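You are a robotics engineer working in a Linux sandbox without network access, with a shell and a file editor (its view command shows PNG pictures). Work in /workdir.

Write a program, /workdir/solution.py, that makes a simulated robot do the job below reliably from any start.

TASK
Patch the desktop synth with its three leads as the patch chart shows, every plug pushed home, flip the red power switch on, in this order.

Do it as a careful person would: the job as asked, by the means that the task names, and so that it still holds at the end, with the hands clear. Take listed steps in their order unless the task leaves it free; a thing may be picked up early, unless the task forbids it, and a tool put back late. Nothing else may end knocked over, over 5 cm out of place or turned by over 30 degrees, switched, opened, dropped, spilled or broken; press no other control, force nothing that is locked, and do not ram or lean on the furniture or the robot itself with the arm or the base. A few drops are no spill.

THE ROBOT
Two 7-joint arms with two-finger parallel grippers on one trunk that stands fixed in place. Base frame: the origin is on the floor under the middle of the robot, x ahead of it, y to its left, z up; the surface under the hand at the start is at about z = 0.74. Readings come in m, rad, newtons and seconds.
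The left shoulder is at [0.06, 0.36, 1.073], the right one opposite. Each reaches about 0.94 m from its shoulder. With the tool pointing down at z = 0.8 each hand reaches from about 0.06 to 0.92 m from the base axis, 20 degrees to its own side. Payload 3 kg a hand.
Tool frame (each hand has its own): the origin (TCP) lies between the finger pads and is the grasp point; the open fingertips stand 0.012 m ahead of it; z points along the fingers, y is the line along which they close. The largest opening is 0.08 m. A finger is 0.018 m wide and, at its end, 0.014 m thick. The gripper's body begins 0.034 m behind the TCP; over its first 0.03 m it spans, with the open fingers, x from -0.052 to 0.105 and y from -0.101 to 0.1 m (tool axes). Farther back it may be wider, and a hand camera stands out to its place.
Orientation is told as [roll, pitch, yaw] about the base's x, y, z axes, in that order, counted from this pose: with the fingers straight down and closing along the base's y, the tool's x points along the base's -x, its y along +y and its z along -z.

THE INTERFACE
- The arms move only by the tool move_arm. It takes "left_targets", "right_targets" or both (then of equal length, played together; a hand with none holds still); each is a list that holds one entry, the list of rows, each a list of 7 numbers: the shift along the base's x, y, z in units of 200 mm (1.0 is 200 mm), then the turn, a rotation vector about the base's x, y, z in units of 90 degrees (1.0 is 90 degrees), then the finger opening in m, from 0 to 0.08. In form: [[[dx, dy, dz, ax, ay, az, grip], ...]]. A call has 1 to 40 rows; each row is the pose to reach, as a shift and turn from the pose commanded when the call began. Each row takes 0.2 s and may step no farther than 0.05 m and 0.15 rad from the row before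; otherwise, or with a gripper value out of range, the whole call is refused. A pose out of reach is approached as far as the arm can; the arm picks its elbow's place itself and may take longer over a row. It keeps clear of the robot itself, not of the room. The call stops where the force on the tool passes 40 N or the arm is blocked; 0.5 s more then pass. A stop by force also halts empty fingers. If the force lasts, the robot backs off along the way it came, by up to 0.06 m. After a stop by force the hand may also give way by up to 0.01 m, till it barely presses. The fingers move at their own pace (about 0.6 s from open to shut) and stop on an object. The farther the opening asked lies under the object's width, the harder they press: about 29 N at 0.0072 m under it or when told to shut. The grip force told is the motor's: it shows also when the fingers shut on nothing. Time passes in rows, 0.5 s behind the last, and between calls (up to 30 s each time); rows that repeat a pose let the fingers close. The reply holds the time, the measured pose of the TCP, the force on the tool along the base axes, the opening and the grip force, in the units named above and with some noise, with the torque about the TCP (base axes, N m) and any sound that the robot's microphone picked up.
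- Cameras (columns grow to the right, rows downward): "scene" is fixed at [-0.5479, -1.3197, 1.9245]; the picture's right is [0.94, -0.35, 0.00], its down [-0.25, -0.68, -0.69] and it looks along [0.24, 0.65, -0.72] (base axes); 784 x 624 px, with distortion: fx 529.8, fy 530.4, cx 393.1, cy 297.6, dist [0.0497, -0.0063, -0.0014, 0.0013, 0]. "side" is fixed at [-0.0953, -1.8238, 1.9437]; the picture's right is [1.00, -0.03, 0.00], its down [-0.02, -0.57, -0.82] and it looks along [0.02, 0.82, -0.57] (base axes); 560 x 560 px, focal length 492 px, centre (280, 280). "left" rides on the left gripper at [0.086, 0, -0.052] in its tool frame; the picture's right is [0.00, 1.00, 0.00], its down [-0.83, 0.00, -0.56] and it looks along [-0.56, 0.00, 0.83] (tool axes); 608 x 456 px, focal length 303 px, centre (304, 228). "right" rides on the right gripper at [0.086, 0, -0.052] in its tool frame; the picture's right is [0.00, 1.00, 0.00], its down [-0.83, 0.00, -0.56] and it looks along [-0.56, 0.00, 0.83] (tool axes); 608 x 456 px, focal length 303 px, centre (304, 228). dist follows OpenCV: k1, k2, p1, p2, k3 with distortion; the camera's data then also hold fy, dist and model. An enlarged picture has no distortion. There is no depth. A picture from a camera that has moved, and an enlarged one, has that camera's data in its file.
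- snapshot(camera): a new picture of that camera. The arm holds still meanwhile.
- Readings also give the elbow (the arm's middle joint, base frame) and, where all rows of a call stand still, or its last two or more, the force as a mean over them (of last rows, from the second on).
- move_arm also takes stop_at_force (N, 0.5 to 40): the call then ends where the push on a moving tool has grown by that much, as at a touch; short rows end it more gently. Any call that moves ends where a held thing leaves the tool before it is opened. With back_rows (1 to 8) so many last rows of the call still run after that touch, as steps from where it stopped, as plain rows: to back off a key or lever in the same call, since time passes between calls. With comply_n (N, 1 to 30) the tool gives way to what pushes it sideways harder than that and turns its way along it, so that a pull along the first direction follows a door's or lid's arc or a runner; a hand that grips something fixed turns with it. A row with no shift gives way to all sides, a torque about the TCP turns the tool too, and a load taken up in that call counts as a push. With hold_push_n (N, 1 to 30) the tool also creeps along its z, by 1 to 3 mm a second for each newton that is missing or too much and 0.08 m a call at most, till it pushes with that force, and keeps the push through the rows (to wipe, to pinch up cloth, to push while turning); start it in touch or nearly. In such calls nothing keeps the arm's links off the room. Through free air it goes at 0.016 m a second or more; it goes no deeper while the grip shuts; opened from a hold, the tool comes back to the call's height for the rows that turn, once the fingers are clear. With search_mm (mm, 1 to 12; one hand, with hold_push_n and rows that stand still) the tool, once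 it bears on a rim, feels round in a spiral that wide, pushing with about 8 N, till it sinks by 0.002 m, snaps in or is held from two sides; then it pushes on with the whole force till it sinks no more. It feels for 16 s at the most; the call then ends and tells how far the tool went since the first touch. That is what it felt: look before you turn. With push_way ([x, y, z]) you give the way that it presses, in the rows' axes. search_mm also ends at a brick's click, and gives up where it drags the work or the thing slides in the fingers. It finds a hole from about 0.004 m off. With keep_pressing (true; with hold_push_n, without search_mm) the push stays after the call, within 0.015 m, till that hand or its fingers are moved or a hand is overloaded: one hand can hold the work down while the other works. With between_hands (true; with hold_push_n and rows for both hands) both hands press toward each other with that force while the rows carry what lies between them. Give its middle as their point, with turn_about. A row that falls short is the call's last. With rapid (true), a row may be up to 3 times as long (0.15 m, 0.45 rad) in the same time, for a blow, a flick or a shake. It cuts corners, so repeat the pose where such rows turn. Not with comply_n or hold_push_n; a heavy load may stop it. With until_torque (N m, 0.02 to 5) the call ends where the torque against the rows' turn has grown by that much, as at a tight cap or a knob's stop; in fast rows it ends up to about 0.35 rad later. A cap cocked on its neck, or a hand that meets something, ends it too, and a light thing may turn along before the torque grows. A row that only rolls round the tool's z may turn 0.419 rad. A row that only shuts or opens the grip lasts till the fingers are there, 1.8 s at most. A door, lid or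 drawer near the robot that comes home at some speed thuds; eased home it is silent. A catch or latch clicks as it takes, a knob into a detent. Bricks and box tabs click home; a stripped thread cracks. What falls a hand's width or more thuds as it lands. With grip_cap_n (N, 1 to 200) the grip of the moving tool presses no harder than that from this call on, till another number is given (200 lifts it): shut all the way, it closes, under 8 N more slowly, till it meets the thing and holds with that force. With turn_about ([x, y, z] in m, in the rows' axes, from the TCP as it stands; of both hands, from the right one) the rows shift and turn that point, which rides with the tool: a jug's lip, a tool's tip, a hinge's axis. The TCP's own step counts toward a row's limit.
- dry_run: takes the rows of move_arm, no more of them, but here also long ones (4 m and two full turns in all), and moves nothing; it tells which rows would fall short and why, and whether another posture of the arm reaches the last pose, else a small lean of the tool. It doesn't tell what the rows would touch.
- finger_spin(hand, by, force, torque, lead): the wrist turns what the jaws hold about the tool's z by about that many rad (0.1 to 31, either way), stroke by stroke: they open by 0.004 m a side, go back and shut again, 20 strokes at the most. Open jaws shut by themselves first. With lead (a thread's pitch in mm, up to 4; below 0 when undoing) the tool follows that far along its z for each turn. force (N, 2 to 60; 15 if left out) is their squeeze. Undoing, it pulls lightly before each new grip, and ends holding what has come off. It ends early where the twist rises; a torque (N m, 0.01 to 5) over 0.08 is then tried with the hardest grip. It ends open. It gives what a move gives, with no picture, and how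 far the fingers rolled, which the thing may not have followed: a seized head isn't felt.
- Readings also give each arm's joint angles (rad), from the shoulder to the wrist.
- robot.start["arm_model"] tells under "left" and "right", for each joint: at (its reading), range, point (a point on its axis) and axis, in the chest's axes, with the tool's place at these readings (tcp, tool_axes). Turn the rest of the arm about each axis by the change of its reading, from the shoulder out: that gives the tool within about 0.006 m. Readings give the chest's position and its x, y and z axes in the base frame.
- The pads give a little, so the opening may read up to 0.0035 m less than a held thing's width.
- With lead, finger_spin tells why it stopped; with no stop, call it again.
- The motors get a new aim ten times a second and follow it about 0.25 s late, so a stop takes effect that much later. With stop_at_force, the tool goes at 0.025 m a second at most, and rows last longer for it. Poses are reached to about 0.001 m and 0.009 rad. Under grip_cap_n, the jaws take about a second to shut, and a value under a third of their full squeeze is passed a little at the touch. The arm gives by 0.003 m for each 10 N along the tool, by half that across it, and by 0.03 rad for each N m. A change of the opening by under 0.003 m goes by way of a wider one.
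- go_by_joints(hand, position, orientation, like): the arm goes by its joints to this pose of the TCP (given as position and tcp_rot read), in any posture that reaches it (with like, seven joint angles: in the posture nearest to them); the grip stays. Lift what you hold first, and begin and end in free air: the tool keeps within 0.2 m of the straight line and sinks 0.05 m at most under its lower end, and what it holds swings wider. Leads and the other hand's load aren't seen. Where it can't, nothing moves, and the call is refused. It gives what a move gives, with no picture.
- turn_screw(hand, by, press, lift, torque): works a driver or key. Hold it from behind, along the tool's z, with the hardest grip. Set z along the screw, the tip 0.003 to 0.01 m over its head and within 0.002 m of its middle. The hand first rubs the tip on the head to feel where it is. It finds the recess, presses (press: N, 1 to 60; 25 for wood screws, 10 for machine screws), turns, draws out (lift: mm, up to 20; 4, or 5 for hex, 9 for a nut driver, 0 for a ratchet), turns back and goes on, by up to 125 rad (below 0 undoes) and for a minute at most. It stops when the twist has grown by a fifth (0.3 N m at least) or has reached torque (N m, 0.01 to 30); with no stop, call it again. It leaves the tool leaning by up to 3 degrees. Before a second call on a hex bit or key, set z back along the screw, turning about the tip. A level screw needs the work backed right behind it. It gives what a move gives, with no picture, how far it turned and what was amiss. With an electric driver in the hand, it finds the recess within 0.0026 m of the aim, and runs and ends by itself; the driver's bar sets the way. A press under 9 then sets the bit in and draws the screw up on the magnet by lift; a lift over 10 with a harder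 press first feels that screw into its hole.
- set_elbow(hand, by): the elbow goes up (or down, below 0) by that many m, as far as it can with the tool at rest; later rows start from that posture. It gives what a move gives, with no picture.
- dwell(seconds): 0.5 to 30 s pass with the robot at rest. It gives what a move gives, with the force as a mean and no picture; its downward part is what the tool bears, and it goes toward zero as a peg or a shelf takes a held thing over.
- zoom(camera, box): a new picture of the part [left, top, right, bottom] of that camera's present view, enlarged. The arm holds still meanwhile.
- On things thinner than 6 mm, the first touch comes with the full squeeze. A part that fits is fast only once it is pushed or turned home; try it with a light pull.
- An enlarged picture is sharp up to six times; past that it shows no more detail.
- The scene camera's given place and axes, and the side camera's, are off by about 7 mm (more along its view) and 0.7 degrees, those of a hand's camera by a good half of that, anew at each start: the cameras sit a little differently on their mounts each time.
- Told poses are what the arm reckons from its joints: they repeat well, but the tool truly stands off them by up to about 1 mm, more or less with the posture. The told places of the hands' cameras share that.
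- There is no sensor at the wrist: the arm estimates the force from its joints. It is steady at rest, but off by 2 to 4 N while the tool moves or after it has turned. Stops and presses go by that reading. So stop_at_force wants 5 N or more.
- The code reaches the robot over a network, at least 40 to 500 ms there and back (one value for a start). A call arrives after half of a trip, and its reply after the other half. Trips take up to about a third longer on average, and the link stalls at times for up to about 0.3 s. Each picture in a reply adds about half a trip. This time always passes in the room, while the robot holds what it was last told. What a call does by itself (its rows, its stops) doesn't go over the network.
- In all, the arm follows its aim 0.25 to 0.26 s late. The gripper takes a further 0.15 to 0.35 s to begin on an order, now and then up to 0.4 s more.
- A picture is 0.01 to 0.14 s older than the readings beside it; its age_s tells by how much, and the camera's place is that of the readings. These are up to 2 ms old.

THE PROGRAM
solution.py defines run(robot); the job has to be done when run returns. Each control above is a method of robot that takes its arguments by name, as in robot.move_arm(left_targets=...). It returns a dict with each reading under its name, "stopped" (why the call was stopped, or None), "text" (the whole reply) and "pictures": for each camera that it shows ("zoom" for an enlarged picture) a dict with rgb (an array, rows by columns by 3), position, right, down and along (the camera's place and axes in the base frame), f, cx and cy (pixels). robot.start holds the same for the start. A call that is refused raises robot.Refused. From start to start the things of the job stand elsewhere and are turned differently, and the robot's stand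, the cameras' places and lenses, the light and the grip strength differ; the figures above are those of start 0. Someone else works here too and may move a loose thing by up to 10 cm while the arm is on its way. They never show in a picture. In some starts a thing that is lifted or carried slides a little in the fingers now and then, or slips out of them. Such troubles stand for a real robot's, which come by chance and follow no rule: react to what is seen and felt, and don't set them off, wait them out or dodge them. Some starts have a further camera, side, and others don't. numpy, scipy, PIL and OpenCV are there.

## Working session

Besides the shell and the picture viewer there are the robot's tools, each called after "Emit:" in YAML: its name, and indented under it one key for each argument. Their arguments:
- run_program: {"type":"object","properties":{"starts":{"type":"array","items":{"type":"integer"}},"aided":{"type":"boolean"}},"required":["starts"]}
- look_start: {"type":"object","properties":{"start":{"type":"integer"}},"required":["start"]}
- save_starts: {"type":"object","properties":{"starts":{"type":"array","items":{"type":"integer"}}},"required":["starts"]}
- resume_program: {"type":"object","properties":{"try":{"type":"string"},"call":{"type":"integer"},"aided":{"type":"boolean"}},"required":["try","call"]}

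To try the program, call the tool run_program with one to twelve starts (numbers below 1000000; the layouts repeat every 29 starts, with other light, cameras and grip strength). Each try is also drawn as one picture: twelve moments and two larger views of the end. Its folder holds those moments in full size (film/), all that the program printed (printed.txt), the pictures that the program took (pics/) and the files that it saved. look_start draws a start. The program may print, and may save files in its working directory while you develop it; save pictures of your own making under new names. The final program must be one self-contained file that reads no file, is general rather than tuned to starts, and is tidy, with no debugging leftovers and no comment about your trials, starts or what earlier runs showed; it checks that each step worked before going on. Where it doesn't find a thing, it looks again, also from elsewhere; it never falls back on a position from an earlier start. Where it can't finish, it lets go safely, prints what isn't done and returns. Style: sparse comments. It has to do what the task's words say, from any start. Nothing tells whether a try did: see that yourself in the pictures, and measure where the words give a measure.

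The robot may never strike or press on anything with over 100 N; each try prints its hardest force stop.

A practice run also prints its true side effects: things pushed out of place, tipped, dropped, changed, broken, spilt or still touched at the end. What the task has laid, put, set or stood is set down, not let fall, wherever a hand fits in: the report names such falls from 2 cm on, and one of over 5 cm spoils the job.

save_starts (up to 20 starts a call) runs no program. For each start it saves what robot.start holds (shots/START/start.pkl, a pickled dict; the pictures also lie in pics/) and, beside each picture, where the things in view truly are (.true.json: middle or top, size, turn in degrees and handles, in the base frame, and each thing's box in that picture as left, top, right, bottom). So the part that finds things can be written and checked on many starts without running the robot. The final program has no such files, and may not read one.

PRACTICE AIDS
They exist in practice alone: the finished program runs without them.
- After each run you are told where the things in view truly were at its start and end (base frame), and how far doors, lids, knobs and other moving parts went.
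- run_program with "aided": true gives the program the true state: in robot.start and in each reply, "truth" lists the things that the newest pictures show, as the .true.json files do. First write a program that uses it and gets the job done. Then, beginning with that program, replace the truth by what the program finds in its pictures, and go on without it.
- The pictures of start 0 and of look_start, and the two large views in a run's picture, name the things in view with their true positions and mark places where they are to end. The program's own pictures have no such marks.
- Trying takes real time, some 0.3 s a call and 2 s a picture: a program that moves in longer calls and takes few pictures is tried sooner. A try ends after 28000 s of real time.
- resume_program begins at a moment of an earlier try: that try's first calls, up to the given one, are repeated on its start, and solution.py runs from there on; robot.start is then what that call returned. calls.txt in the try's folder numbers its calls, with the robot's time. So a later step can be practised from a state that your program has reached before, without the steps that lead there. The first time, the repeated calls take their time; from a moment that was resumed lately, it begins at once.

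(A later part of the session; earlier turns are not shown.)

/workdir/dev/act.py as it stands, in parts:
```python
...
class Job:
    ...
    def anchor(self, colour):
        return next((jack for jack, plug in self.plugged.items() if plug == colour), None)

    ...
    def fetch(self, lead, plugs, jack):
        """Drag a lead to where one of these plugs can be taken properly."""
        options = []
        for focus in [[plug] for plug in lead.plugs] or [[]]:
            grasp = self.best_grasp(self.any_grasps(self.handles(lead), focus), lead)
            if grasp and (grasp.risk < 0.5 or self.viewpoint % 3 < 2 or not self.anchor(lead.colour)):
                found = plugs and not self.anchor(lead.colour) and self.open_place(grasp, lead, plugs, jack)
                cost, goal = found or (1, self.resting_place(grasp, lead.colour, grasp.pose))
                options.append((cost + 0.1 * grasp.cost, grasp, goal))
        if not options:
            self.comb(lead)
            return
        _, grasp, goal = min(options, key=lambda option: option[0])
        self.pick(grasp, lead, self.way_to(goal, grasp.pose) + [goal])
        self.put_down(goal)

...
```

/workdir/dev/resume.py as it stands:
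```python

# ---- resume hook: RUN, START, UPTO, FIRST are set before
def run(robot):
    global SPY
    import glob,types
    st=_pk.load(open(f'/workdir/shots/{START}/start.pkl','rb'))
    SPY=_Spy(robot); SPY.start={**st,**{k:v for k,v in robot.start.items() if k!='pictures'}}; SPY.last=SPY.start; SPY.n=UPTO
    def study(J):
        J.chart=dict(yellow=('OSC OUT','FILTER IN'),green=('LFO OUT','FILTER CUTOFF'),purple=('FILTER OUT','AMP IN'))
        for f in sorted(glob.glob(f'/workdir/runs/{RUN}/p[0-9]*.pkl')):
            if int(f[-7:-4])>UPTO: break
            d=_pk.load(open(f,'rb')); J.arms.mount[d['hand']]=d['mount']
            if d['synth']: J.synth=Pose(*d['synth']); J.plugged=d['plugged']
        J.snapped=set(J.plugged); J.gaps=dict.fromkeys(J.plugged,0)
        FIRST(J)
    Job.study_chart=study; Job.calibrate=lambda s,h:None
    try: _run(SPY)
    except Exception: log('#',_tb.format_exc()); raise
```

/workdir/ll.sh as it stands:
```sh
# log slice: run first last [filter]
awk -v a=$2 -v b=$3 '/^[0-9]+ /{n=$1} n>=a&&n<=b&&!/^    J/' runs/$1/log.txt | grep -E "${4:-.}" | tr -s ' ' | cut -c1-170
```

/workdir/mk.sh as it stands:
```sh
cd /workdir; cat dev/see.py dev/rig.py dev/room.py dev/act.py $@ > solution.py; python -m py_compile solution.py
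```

```bash
cd /workdir && R=$(ls runs | tail -1); echo $R; sh ll.sh $R 288 400 | grep -v "snapshot\|zoom\|clear_hands\|let_go\|go_by_j\|fly<straddle l \[ *4[12]" | cut -c1-140 | head -80
```

```text
042_start745
# 292 t706 inspect purple -> purple ['P[-137, -274, 8]-65/0'] cable20
# 293 t706 inspect yellow -> yellow ['P[-166, 220, 7]82/-0'] cable22
# 294 t706 inspect green -> green ['P[-34, -162, 8]-22/0'] cable22
# 294 t706 best_grasp -> None
# 294 t706 best_grasp -> G(right R[-93, -137, 3]159/-0 skew180 lean30 op20 c1.8)
# 294 t706 resting_place green -> [-160, -55, 16]-21
297 t715 fly<straddle r [ 591.8 -208.1 929.9] [ 0.3 -9.6 -23.9] F [0.4, -0.2, 2.5] w19.9
298 t720 straddle<pick r [ 592.3 -207.8 830.8] [ 0.2 -29.7 -24.1] F [-0.1, 1.2, -0.5] w19.9
300 t723 straddle<pick r [ 591.5 -208.3 794.9] [ 0.1 -30.4 -24.1] F [0.9, -0.4, 0.5] w19.9
301 t724 touch_down<straddle r [ 591.6 -208.5 770.9] [ 0.2 -30.5 -24.2] F [-0.3, 0.3, 2.8] w20.0
302 t727 touch_down<straddle r [ 592.2 -208.9 760.4] [ 0.6 -30.6 -24.2] F [1.5, -0.5, 3.5] w20.0
# 302 touch_down<straddle !! ["stopped in row 11 (right hand): the force on the tool changed by as much as was asked; the commanded pose now
# 306 SETBACK the hand met something straddle<pick
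# 310 t743 inspect purple -> purple ['P[-135, -273, 7]-69/-0'] cable21
# 311 t743 inspect yellow -> yellow ['P[-168, 221, 7]82/0'] cable24
# 312 t743 inspect green -> green ['P[-34, -162, 7]-23/0'] cable21
# 312 t743 best_grasp -> None
# 312 t743 best_grasp -> G(left R[-97, -135, 2]159/0 skew180 lean30 op20 c1.8)
# 312 t743 resting_place green -> [-160, -55, 16]-21
313 t750 fly<straddle l [ 588.2 -205.8 930.8] [ -0.3 -30. -24.1] F [-0.4, 1.3, 0.7] w19.2
313 t750 fly<straddle r [ 420.1 -550.9 1100.1] [0.2 0.2 0.2] F [-1.0, 1.3, 1.7] w80.0
314 t756 straddle<pick l [ 588.6 -205.5 830.6] [ -0.3 -30. -24.1] F [-1.3, -1.2, -0.2] w19.2
316 t759 straddle<pick l [ 587.1 -207.6 794.5] [ -0.2 -30. -24.1] F [0.3, 0.1, 1.2] w19.2
317 t760 touch_down<straddle l [ 587.4 -208.1 770.8] [ -0.3 -30. -24.1] F [-0.5, 0.7, -0.4] w19.2
318 t763 touch_down<straddle l [ 588.2 -208.5 758.7] [ 0.3 -30.4 -24.2] F [2.5, -0.5, 6.6] w19.5
319 t765 pick<fetch l [ 590.3 -206.8 759. ] [ 0.3 -30.7 -24. ] F [6.1, 1.1, 7.6] w0.0
320 t766 pick<fetch l [ 590.3 -206.8 759. ] [ 0.3 -30.7 -24. ] F [6.4, 1.1, 7.4] w0.0
# 324 SETBACK the green lead isn't in the fingers check_hold<pick
# 330 t788 inspect green -> green ['P[-34, -162, 6]-25/0'] cable22
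# 330 t788 best_grasp -> None
# 330 t788 best_grasp -> G(right R[-71, -143, 2]159/0 skew180 lean30 op20 c1.9)
# 330 t788 best_grasp -> G(right R[-167, -46, 2]51/0 skew0 lean6 op20 c0.3)
331 t793 fly<straddle r [ 522.7 -115.2 929.9] [ 0.1 -9.8 48.2] F [-1.9, 0.6, 2.0] w19.4
332 t799 straddle<comb r [ 522.2 -114. 828.2] [ 0. -5.3 48.3] F [0.1, -0.6, -0.7] w19.4
334 t801 straddle<comb r [ 521.8 -114.5 792.5] [-0.2 -5.7 48.2] F [1.0, 0.4, 1.2] w19.4
335 t803 touch_down<straddle r [ 522.6 -114.1 769. ] [-0.2 -5.7 48.3] F [-0.4, 0.4, 0.9] w19.4
336 t806 touch_down<straddle r [ 521.6 -113.8 753.3] [-0.2 -5.7 48.3] F [0.9, -1.3, 0.8] w19.2
337 t807 comb<fetch r [ 521.6 -113.9 753.3] [-0.2 -5.7 47.8] F [1.0, -0.8, -0.4] w6.6
338 t813 comb<fetch r [ 465.1 -184.2 755. ] [-0.2 -5.8 47.8] F [1.9, 3.8, -0.6] w6.8
# 346 t828 inspect green -> green ['P[-165, -230, 6]-79/-0'] cable22
# 346 t828 best_grasp -> G(left P[-165, -230, 6]-79/-0 skew0 lean30 op28 c0.5)
347 t834 fly<straddle l [ 514.2 -285.7 930.9] [ 0.3 -29.8 -82.1] F [0.9, 0.6, -1.7] w28.3
347 t834 fly<straddle r [ 420.5 -550. 1100.2] [-0.2 0.1 -0.2] F [1.7, 0.9, -0.2] w79.8
348 t840 straddle<pick l [ 513.4 -286.5 830.6] [ 0.3 -29.8 -82.1] F [-0.6, -0.5, -0.2] w28.3
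350 t843 straddle<pick l [ 512.4 -286.5 796.2] [ -0.3 -29.8 -81.9] F [0.8, 0.2, 2.0] w28.3
351 t844 touch_down<straddle l [ 512.6 -286.4 772.1] [ -0.3 -29.8 -81.8] F [-0.7, 1.1, 0.9] w28.3
352 t847 touch_down<straddle l [ 513.7 -286.8 757.2] [ -0.3 -29.8 -81.8] F [0.4, -0.9, 0.5] w28.3
353 t851 pick<bring l [ 513.2 -286.7 756.7] [ -0.1 -29.9 -81.8] F [1.3, -0.7, 0.2] w13.5
354 t853 pick<bring l [ 513.3 -286.7 756.9] [ 0. -29.9 -81.8] F [1.3, -0.8, -0.4] w12.7
355 t854 bring<patch l [ 514.1 -286.3 775.9] [ -0.1 -29.9 -81.8] F [-0.5, -0.3, -0.7] w12.7
356 t859 bring<patch l [ 514.3 -286.5 880.3] [ 0. -29.9 -81.9] F [-0.8, -0.4, -0.4] w12.7
357 t866 bring<patch l [ 587.5 -164.4 890.5] [ 0.2 -30. -2.9] F [0.1, 1.4, 0.3] w12.7
358 t867 bring<patch l [ 587.6 -164.3 890.5] [ 0.1 -30.1 -2.9] F [-0.1, 1.3, 0.4] w12.7
360 t870 insert<patch r [ 587.4 -354.1 960.3] [ -0.1 -30.1 87.4] F [-0.6, -0.5, 1.0] w79.8
361 t874 measure<insert l [ 605.9 -165.3 842.4] [ -0.4 -29.9 -2.2] F [0.0, 0.3, -0.2] w12.7
361 t874 measure<insert r [ 587.2 -354.5 908.6] [ 0. -30.1 87.1] F [0.1, 0.3, 0.0] w79.8
# 364 t874 fit_held_plug green -> P[-68, -92, 96]0/-4 1.3791109
365 t877 enter<insert l [ 618.2 -166. 820.1] [ -0.1 -33.9 -2.7] F [-1.2, -0.4, -0.8] w12.7
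366 t881 enter<insert l [ 637.9 -166.8 820.9] [ -0.6 -33.8 -2.2] F [-2.1, 3.5, -2.2] w12.7
# 367 t881 enter left FILTER CUTOFF -> True
368 t884 push<insert l [ 647. -167.6 820.9] [ -0.5 -33.8 -2. ] F [0.1, 2.0, -1.0] w12.9
# 368 push<insert !! ["stopped in row 7 (left hand): the force on the tool changed by as much as was asked; the commanded pose now lies on t
369 t885 push<insert l [ 647. -168.1 821.4] [ -0.5 -33.8 -2.5] F [0.8, 1.1, -0.1] w17.9
370 t886 push<insert l [ 647. -167.7 821.3] [ -0.5 -33.8 -2.5] F [0.6, 1.9, 0.0] w12.9
371 t887 push<insert l [ 647.2 -167.7 821.4] [ -0.3 -33.7 -2.5] F [0.3, 1.2, -0.2] w12.9
# 371 push<insert !! ["stopped in row 3 (left hand): the force on the tool changed by as much as was asked; the commanded pose now lies on t
372 t889 push<insert l [ 647.1 -167.5 821.3] [ -0.9 -33.9 -2.7] F [0.2, 0.2, 0.6] w17.9
373 t890 push<insert l [ 647.1 -167.4 821.3] [ -0.9 -33.9 -2.6] F [-0.3, 1.1, 0.7] w12.9
374 t893 push<insert l [ 656.1 -167.9 821. ] [ -0.7 -33.7 -2.5] F [-12.4, 5.1, 2.8] w12.9
375 t894 push<insert l [ 657.9 -168.1 821. ] [ -0.7 -33.6 -2.5] F [-13.6, 6.8, 2.8] w12.9
# 375 push<insert !! ['heard: snap']
376 t895 leave<push l [ 657.8 -167.8 820.9] [ -0.9 -33.8 -2.6] F [0.3, 0.4, -0.3] w12.9
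377 t896 leave<push l [ 658.2 -168.6 820.7] [ -0.9 -33.8 -2.6] F [-0.3, -0.5, -0.5] w20.9
378 t898 leave<push l [ 644.1 -167.3 860.2] [ -0.9 -33.8 -2.6] F [1.4, -1.9, 0.4] w20.9
379 t903 withdraw<leave l [ 644. -166.8 960.1] [ -0.9 -33.8 -2.6] F [1.0, 0.2, 0.5] w20.9
# 384 t908 inspect yellow -> yellow ['P[-166, 220, 7]82/-0'] cable22
# 385 t908 inspect purple -> purple ['P[-131, -303, 8]-73/0'] cable21
# 385 t908 best_grasp -> G(right P[-131, -303, 8]-73/0 skew0 lean30 op28 c0.4)
389 t919 fly<straddle r [ 544.4 -362.2 930.1] [ 0.2 -9.9 -75.7] F [1.5, 0.1, -0.4] w28.3
390 t924 straddle<pick r [ 544.5 -361.4 831.3] [ 0.1 -29.9 -75.7] F [-0.1, -0.4, 0.3] w28.3
```

```bash
cd /workdir && python - <<'E'
def edit(f,a,b):
    s=open(f).read(); assert s.count(a)==1,(f,a,s.count(a)); open(f,'w').write(s.replace(a,b))
f='dev/act.py'
edit(f,"""            if grasp and (grasp.risk < 0.5 or self.viewpoint % 3 < 2 or not self.anchor(lead.colour)):""","""            if grasp and grasp.risk < tolerance:""")
edit(f,"""taken properly.\"\"\"
        options = []
""","""taken properly, or comb it out if its end is too cramped.\"\"\"
        options, tolerance = [], 0.5 if self.anchor(lead.colour) and self.viewpoint % 3 == 2 else np.inf
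""")
E
sed -n 240,262p runs/037_start745/calls.txt | tr '\n' ';'
```

```text
240 570.3 s move_arm;241 572.2 s move_arm;242 573.1 s move_arm;243 574.6 s move_arm;244 577.1 s move_arm;245 583.3 s move_arm;246 584.8 s move_arm;247 588.5 s move_arm;248 588.7 s snapshot;249 589.0 s snapshot;250 589.6 s zoom;251 594.7 s move_arm;252 600.5 s move_arm;253 600.7 s zoom;254 604.0 s move_arm;255 605.7 s move_arm;256 608.5 s move_arm;257 610.6 s move_arm;258 612.0 s move_arm;259 614.3 s move_arm;260 618.8 s move_arm;261 627.5 s move_arm;262 632.5 s move_arm;
```

```bash
cd /workdir && cat > dev/r.py <<'E'

RUN,START,UPTO='038_start745',745,247
def FIRST(J):
    J.plugged={'LFO OUT':'green','OSC OUT':'yellow'}; J.snapped=set(J.plugged); J.gaps=dict.fromkeys(J.plugged,0)
E
sh mk.sh dev/hook.py dev/r.py dev/resume.py
```

```text
(no output)
```

Emit:
resume_program:
  try: "037_start745"
  call: 247

```text
start 745: the program ran to its end; ended at 1037 s after 204 calls; force stops 0; side effects: none; picture: runs/043_start745/film.png
truly, at the start (base frame, m): yellow synth lead middle [0.747, -0.309, 0.743]; yellow synth plug middle [0.865, -0.297, 0.747], turned -95.0 degrees; yellow synth plug middle [0.862, -0.339, 0.747], turned -95.0 degrees; green synth lead middle [0.661, -0.157, 0.743]; green synth plug middle [0.576, -0.074, 0.747], turned 35.0 degrees; green synth plug middle [0.611, -0.05, 0.747], turned 35.0 degrees; purple synth lead middle [0.564, 0.169, 0.743]; purple synth plug middle [0.683, 0.175, 0.747], turned -97.0 degrees; purple synth plug middle [0.677, 0.133, 0.747], turned -97.0 degrees; red power switch middle [0.728, -0.186, 0.857], turned to -14.0 degrees (shut -14.0, open 14.0); desktop synth tune knob middle [0.763, 0.031, 0.86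], turned to -20.0 degrees (shut -140.0, open 140.0); desktop synth speed knob middle [0.76, -0.024, 0.86], turned to 40.0 degrees (shut -140.0, open 140.0); thumb nut middle [0.656, -0.537, 0.892], turned -90.0 degrees; desktop synth volume knob middle [0.758, -0.079, 0.86], turned to -60.0 degrees (shut -140.0, open 140.0); desktop synth cutoff knob middle [0.755, -0.131, 0.861], turned to 75.0 degrees (shut -140.0, open 140.0)
truly, at the end (base frame, m): yellow synth lead middle [0.588, -0.057, 0.777]; yellow synth plug middle [0.681, -0.133, 0.814], turned -93.0 degrees; yellow synth plug middle [0.688, 0.019, 0.774], turned -92.0 degrees; green synth lead middle [0.576, -0.12, 0.769]; green synth plug middle [0.685, -0.04, 0.774], turned -93.0 degrees; green synth plug middle [0.679, -0.169, 0.814], turned -93.0 degrees; purple synth lead middle [0.584, -0.126, 0.772]; purple synth plug middle [0.677, -0.199, 0.774], turned -93.0 degrees; purple synth plug middle [0.683, -0.071, 0.814], turned -92.0 degrees; red power switch middle [0.729, -0.186, 0.856], turned to 14.0 degrees (shut -14.0, open 14.0); desktop synth cutoff knob middle [0.755, -0.131, 0.86], turned to 75.0 degrees (shut -140.0, open 140.0); desktop synth volume knob middle [0.758, -0.079, 0.86], turned to -60.0 degrees (shut -140.0, open 140.0); thumb nut middle [0.656, -0.537, 0.892], turned -90.0 degrees; desktop synth tune knob middle [0.763, 0.031, 0.86], turned to -20.0 degrees (shut -140.0, open 140.0); desktop synth speed knob middle [0.76, -0.024, 0.86], turned to 40.0 degrees (shut -140.0, open 140.0); desktop synth middle [0.752, -0.079, 0.797], turned -93.0 degrees
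truly, parts that move: red power switch turns from -14 (shut) to 14 (open) degrees: -14 at the start, -14 to 14 on the way, 14 at the end; desktop synth tune knob turns from -140 (shut) to 140 (open) degrees: -20 at the start, -20 to -20 on the way, -20 at the end; desktop synth speed knob turns from -140 (shut) to 140 (open) degrees: 40 at the start, 40 to 40 on the way, 40 at the end; desktop synth volume knob turns from -140 (shut) to 140 (open) degrees: -60 at the start, -60 to -60 on the way, -60 at the end; desktop synth cutoff knob turns from -140 (shut) to 140 (open) degrees: 75 at the start, 75 to 75 on the way, 75 at the end
```

```bash
cd /workdir && R=$(ls runs | tail -1); echo $R; sh ll.sh $R 247 460 "^#" | grep -v "push<" | cut -c1-140 | head -60
```

```text
043_start745
# 251 t590 inspect yellow -> yellow ['P[-146, 200, 6]63/-0'] cable20
# 252 t590 inspect green -> green ['P[-35, -162, 8]-22/0'] cable20
# 252 t590 stray_lead FILTER OUT purple -> green ['P[-35, -162, 8]-22/0'] cable20
# 252 t590 best_grasp -> G(right R[-71, -146, 3]158/-0 skew180 lean6 op20 c0.5)
# 252 t590 resting_place green -> [-160, -85, 14]-22
# 273 t642 inspect yellow -> yellow ['P[-146, 200, 6]64/-0'] cable22
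# 274 t642 inspect green -> green ['P[-106, -146, 8]-44/0'] cable21
# 275 t642 inspect purple -> purple ['P[-28, 250, 6]-7/0', 'P[-32, 209, 6]-11/0'] cable22
# 275 t642 best_grasp -> G(right P[-28, 250, 6]-7/0 skew0 lean30 op28 c0.1)
# 275 t642 landing FILTER OUT -> -0.1840
# 297 t722 fit_held_plug purple -> P[-67, -124, 54]0/0 1.2520752
# 300 t729 enter right FILTER OUT -> True
# 314 t754 inspect purple -> purple ['P[-132, -270, 8]-62/0'] cable22
# 315 t754 inspect yellow -> yellow ['P[-109, 204, 7]58/-0'] cable22
# 316 t754 inspect green -> green ['P[-106, -146, 8]-44/0'] cable22
# 316 t754 best_grasp -> G(right P[-106, -146, 8]-44/0 skew0 lean30 op28 c0.3)
# 324 touch_down<straddle !! ["stopped in row 11 (right hand): the force on the tool changed by as much as was asked; the commanded pose now
# 337 t802 fit_held_plug green -> P[-69, -93, 89]0/1 1.6598406
# 340 t810 enter right FILTER CUTOFF -> True
# 357 t837 inspect yellow -> yellow ['P[-109, 204, 7]58/-0'] cable21
# 358 t837 inspect purple -> purple ['P[-133, -248, 8]-68/0'] cable21
# 358 t837 best_grasp -> G(left P[-133, -248, 8]-68/0 skew0 lean30 op28 c0.1)
# 377 t886 fit_held_plug purple -> P[-69, 5, 95]-0/0 1.2428095
# 380 t894 enter left AMP IN -> True
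# 396 t919 inspect yellow -> yellow ['P[-110, 205, 7]58/0'] cable23
# 396 t919 best_grasp -> G(right P[-110, 205, 7]58/0 skew0 lean30 op28 c0.0)
# 417 t972 fit_held_plug yellow -> P[-67, -59, 93]0/0 1.4090519
# 420 t980 enter right FILTER IN -> True
# 435 t1007 standing_out LFO OUT green -> -0.0018
# 435 t1007 standing_out OSC OUT yellow -> -0.0018
# 435 t1007 standing_out FILTER OUT purple -> 0.0001
# 435 t1007 standing_out FILTER CUTOFF green -> -0.0002
# 435 t1007 standing_out AMP IN purple -> -0.0000
# 435 t1007 standing_out FILTER IN yellow -> -0.0002
# 447 switch_on !! ['heard: click']
```

```bash
cd /workdir && sh mk.sh dev/hook.py
```

```text
(no output)
```

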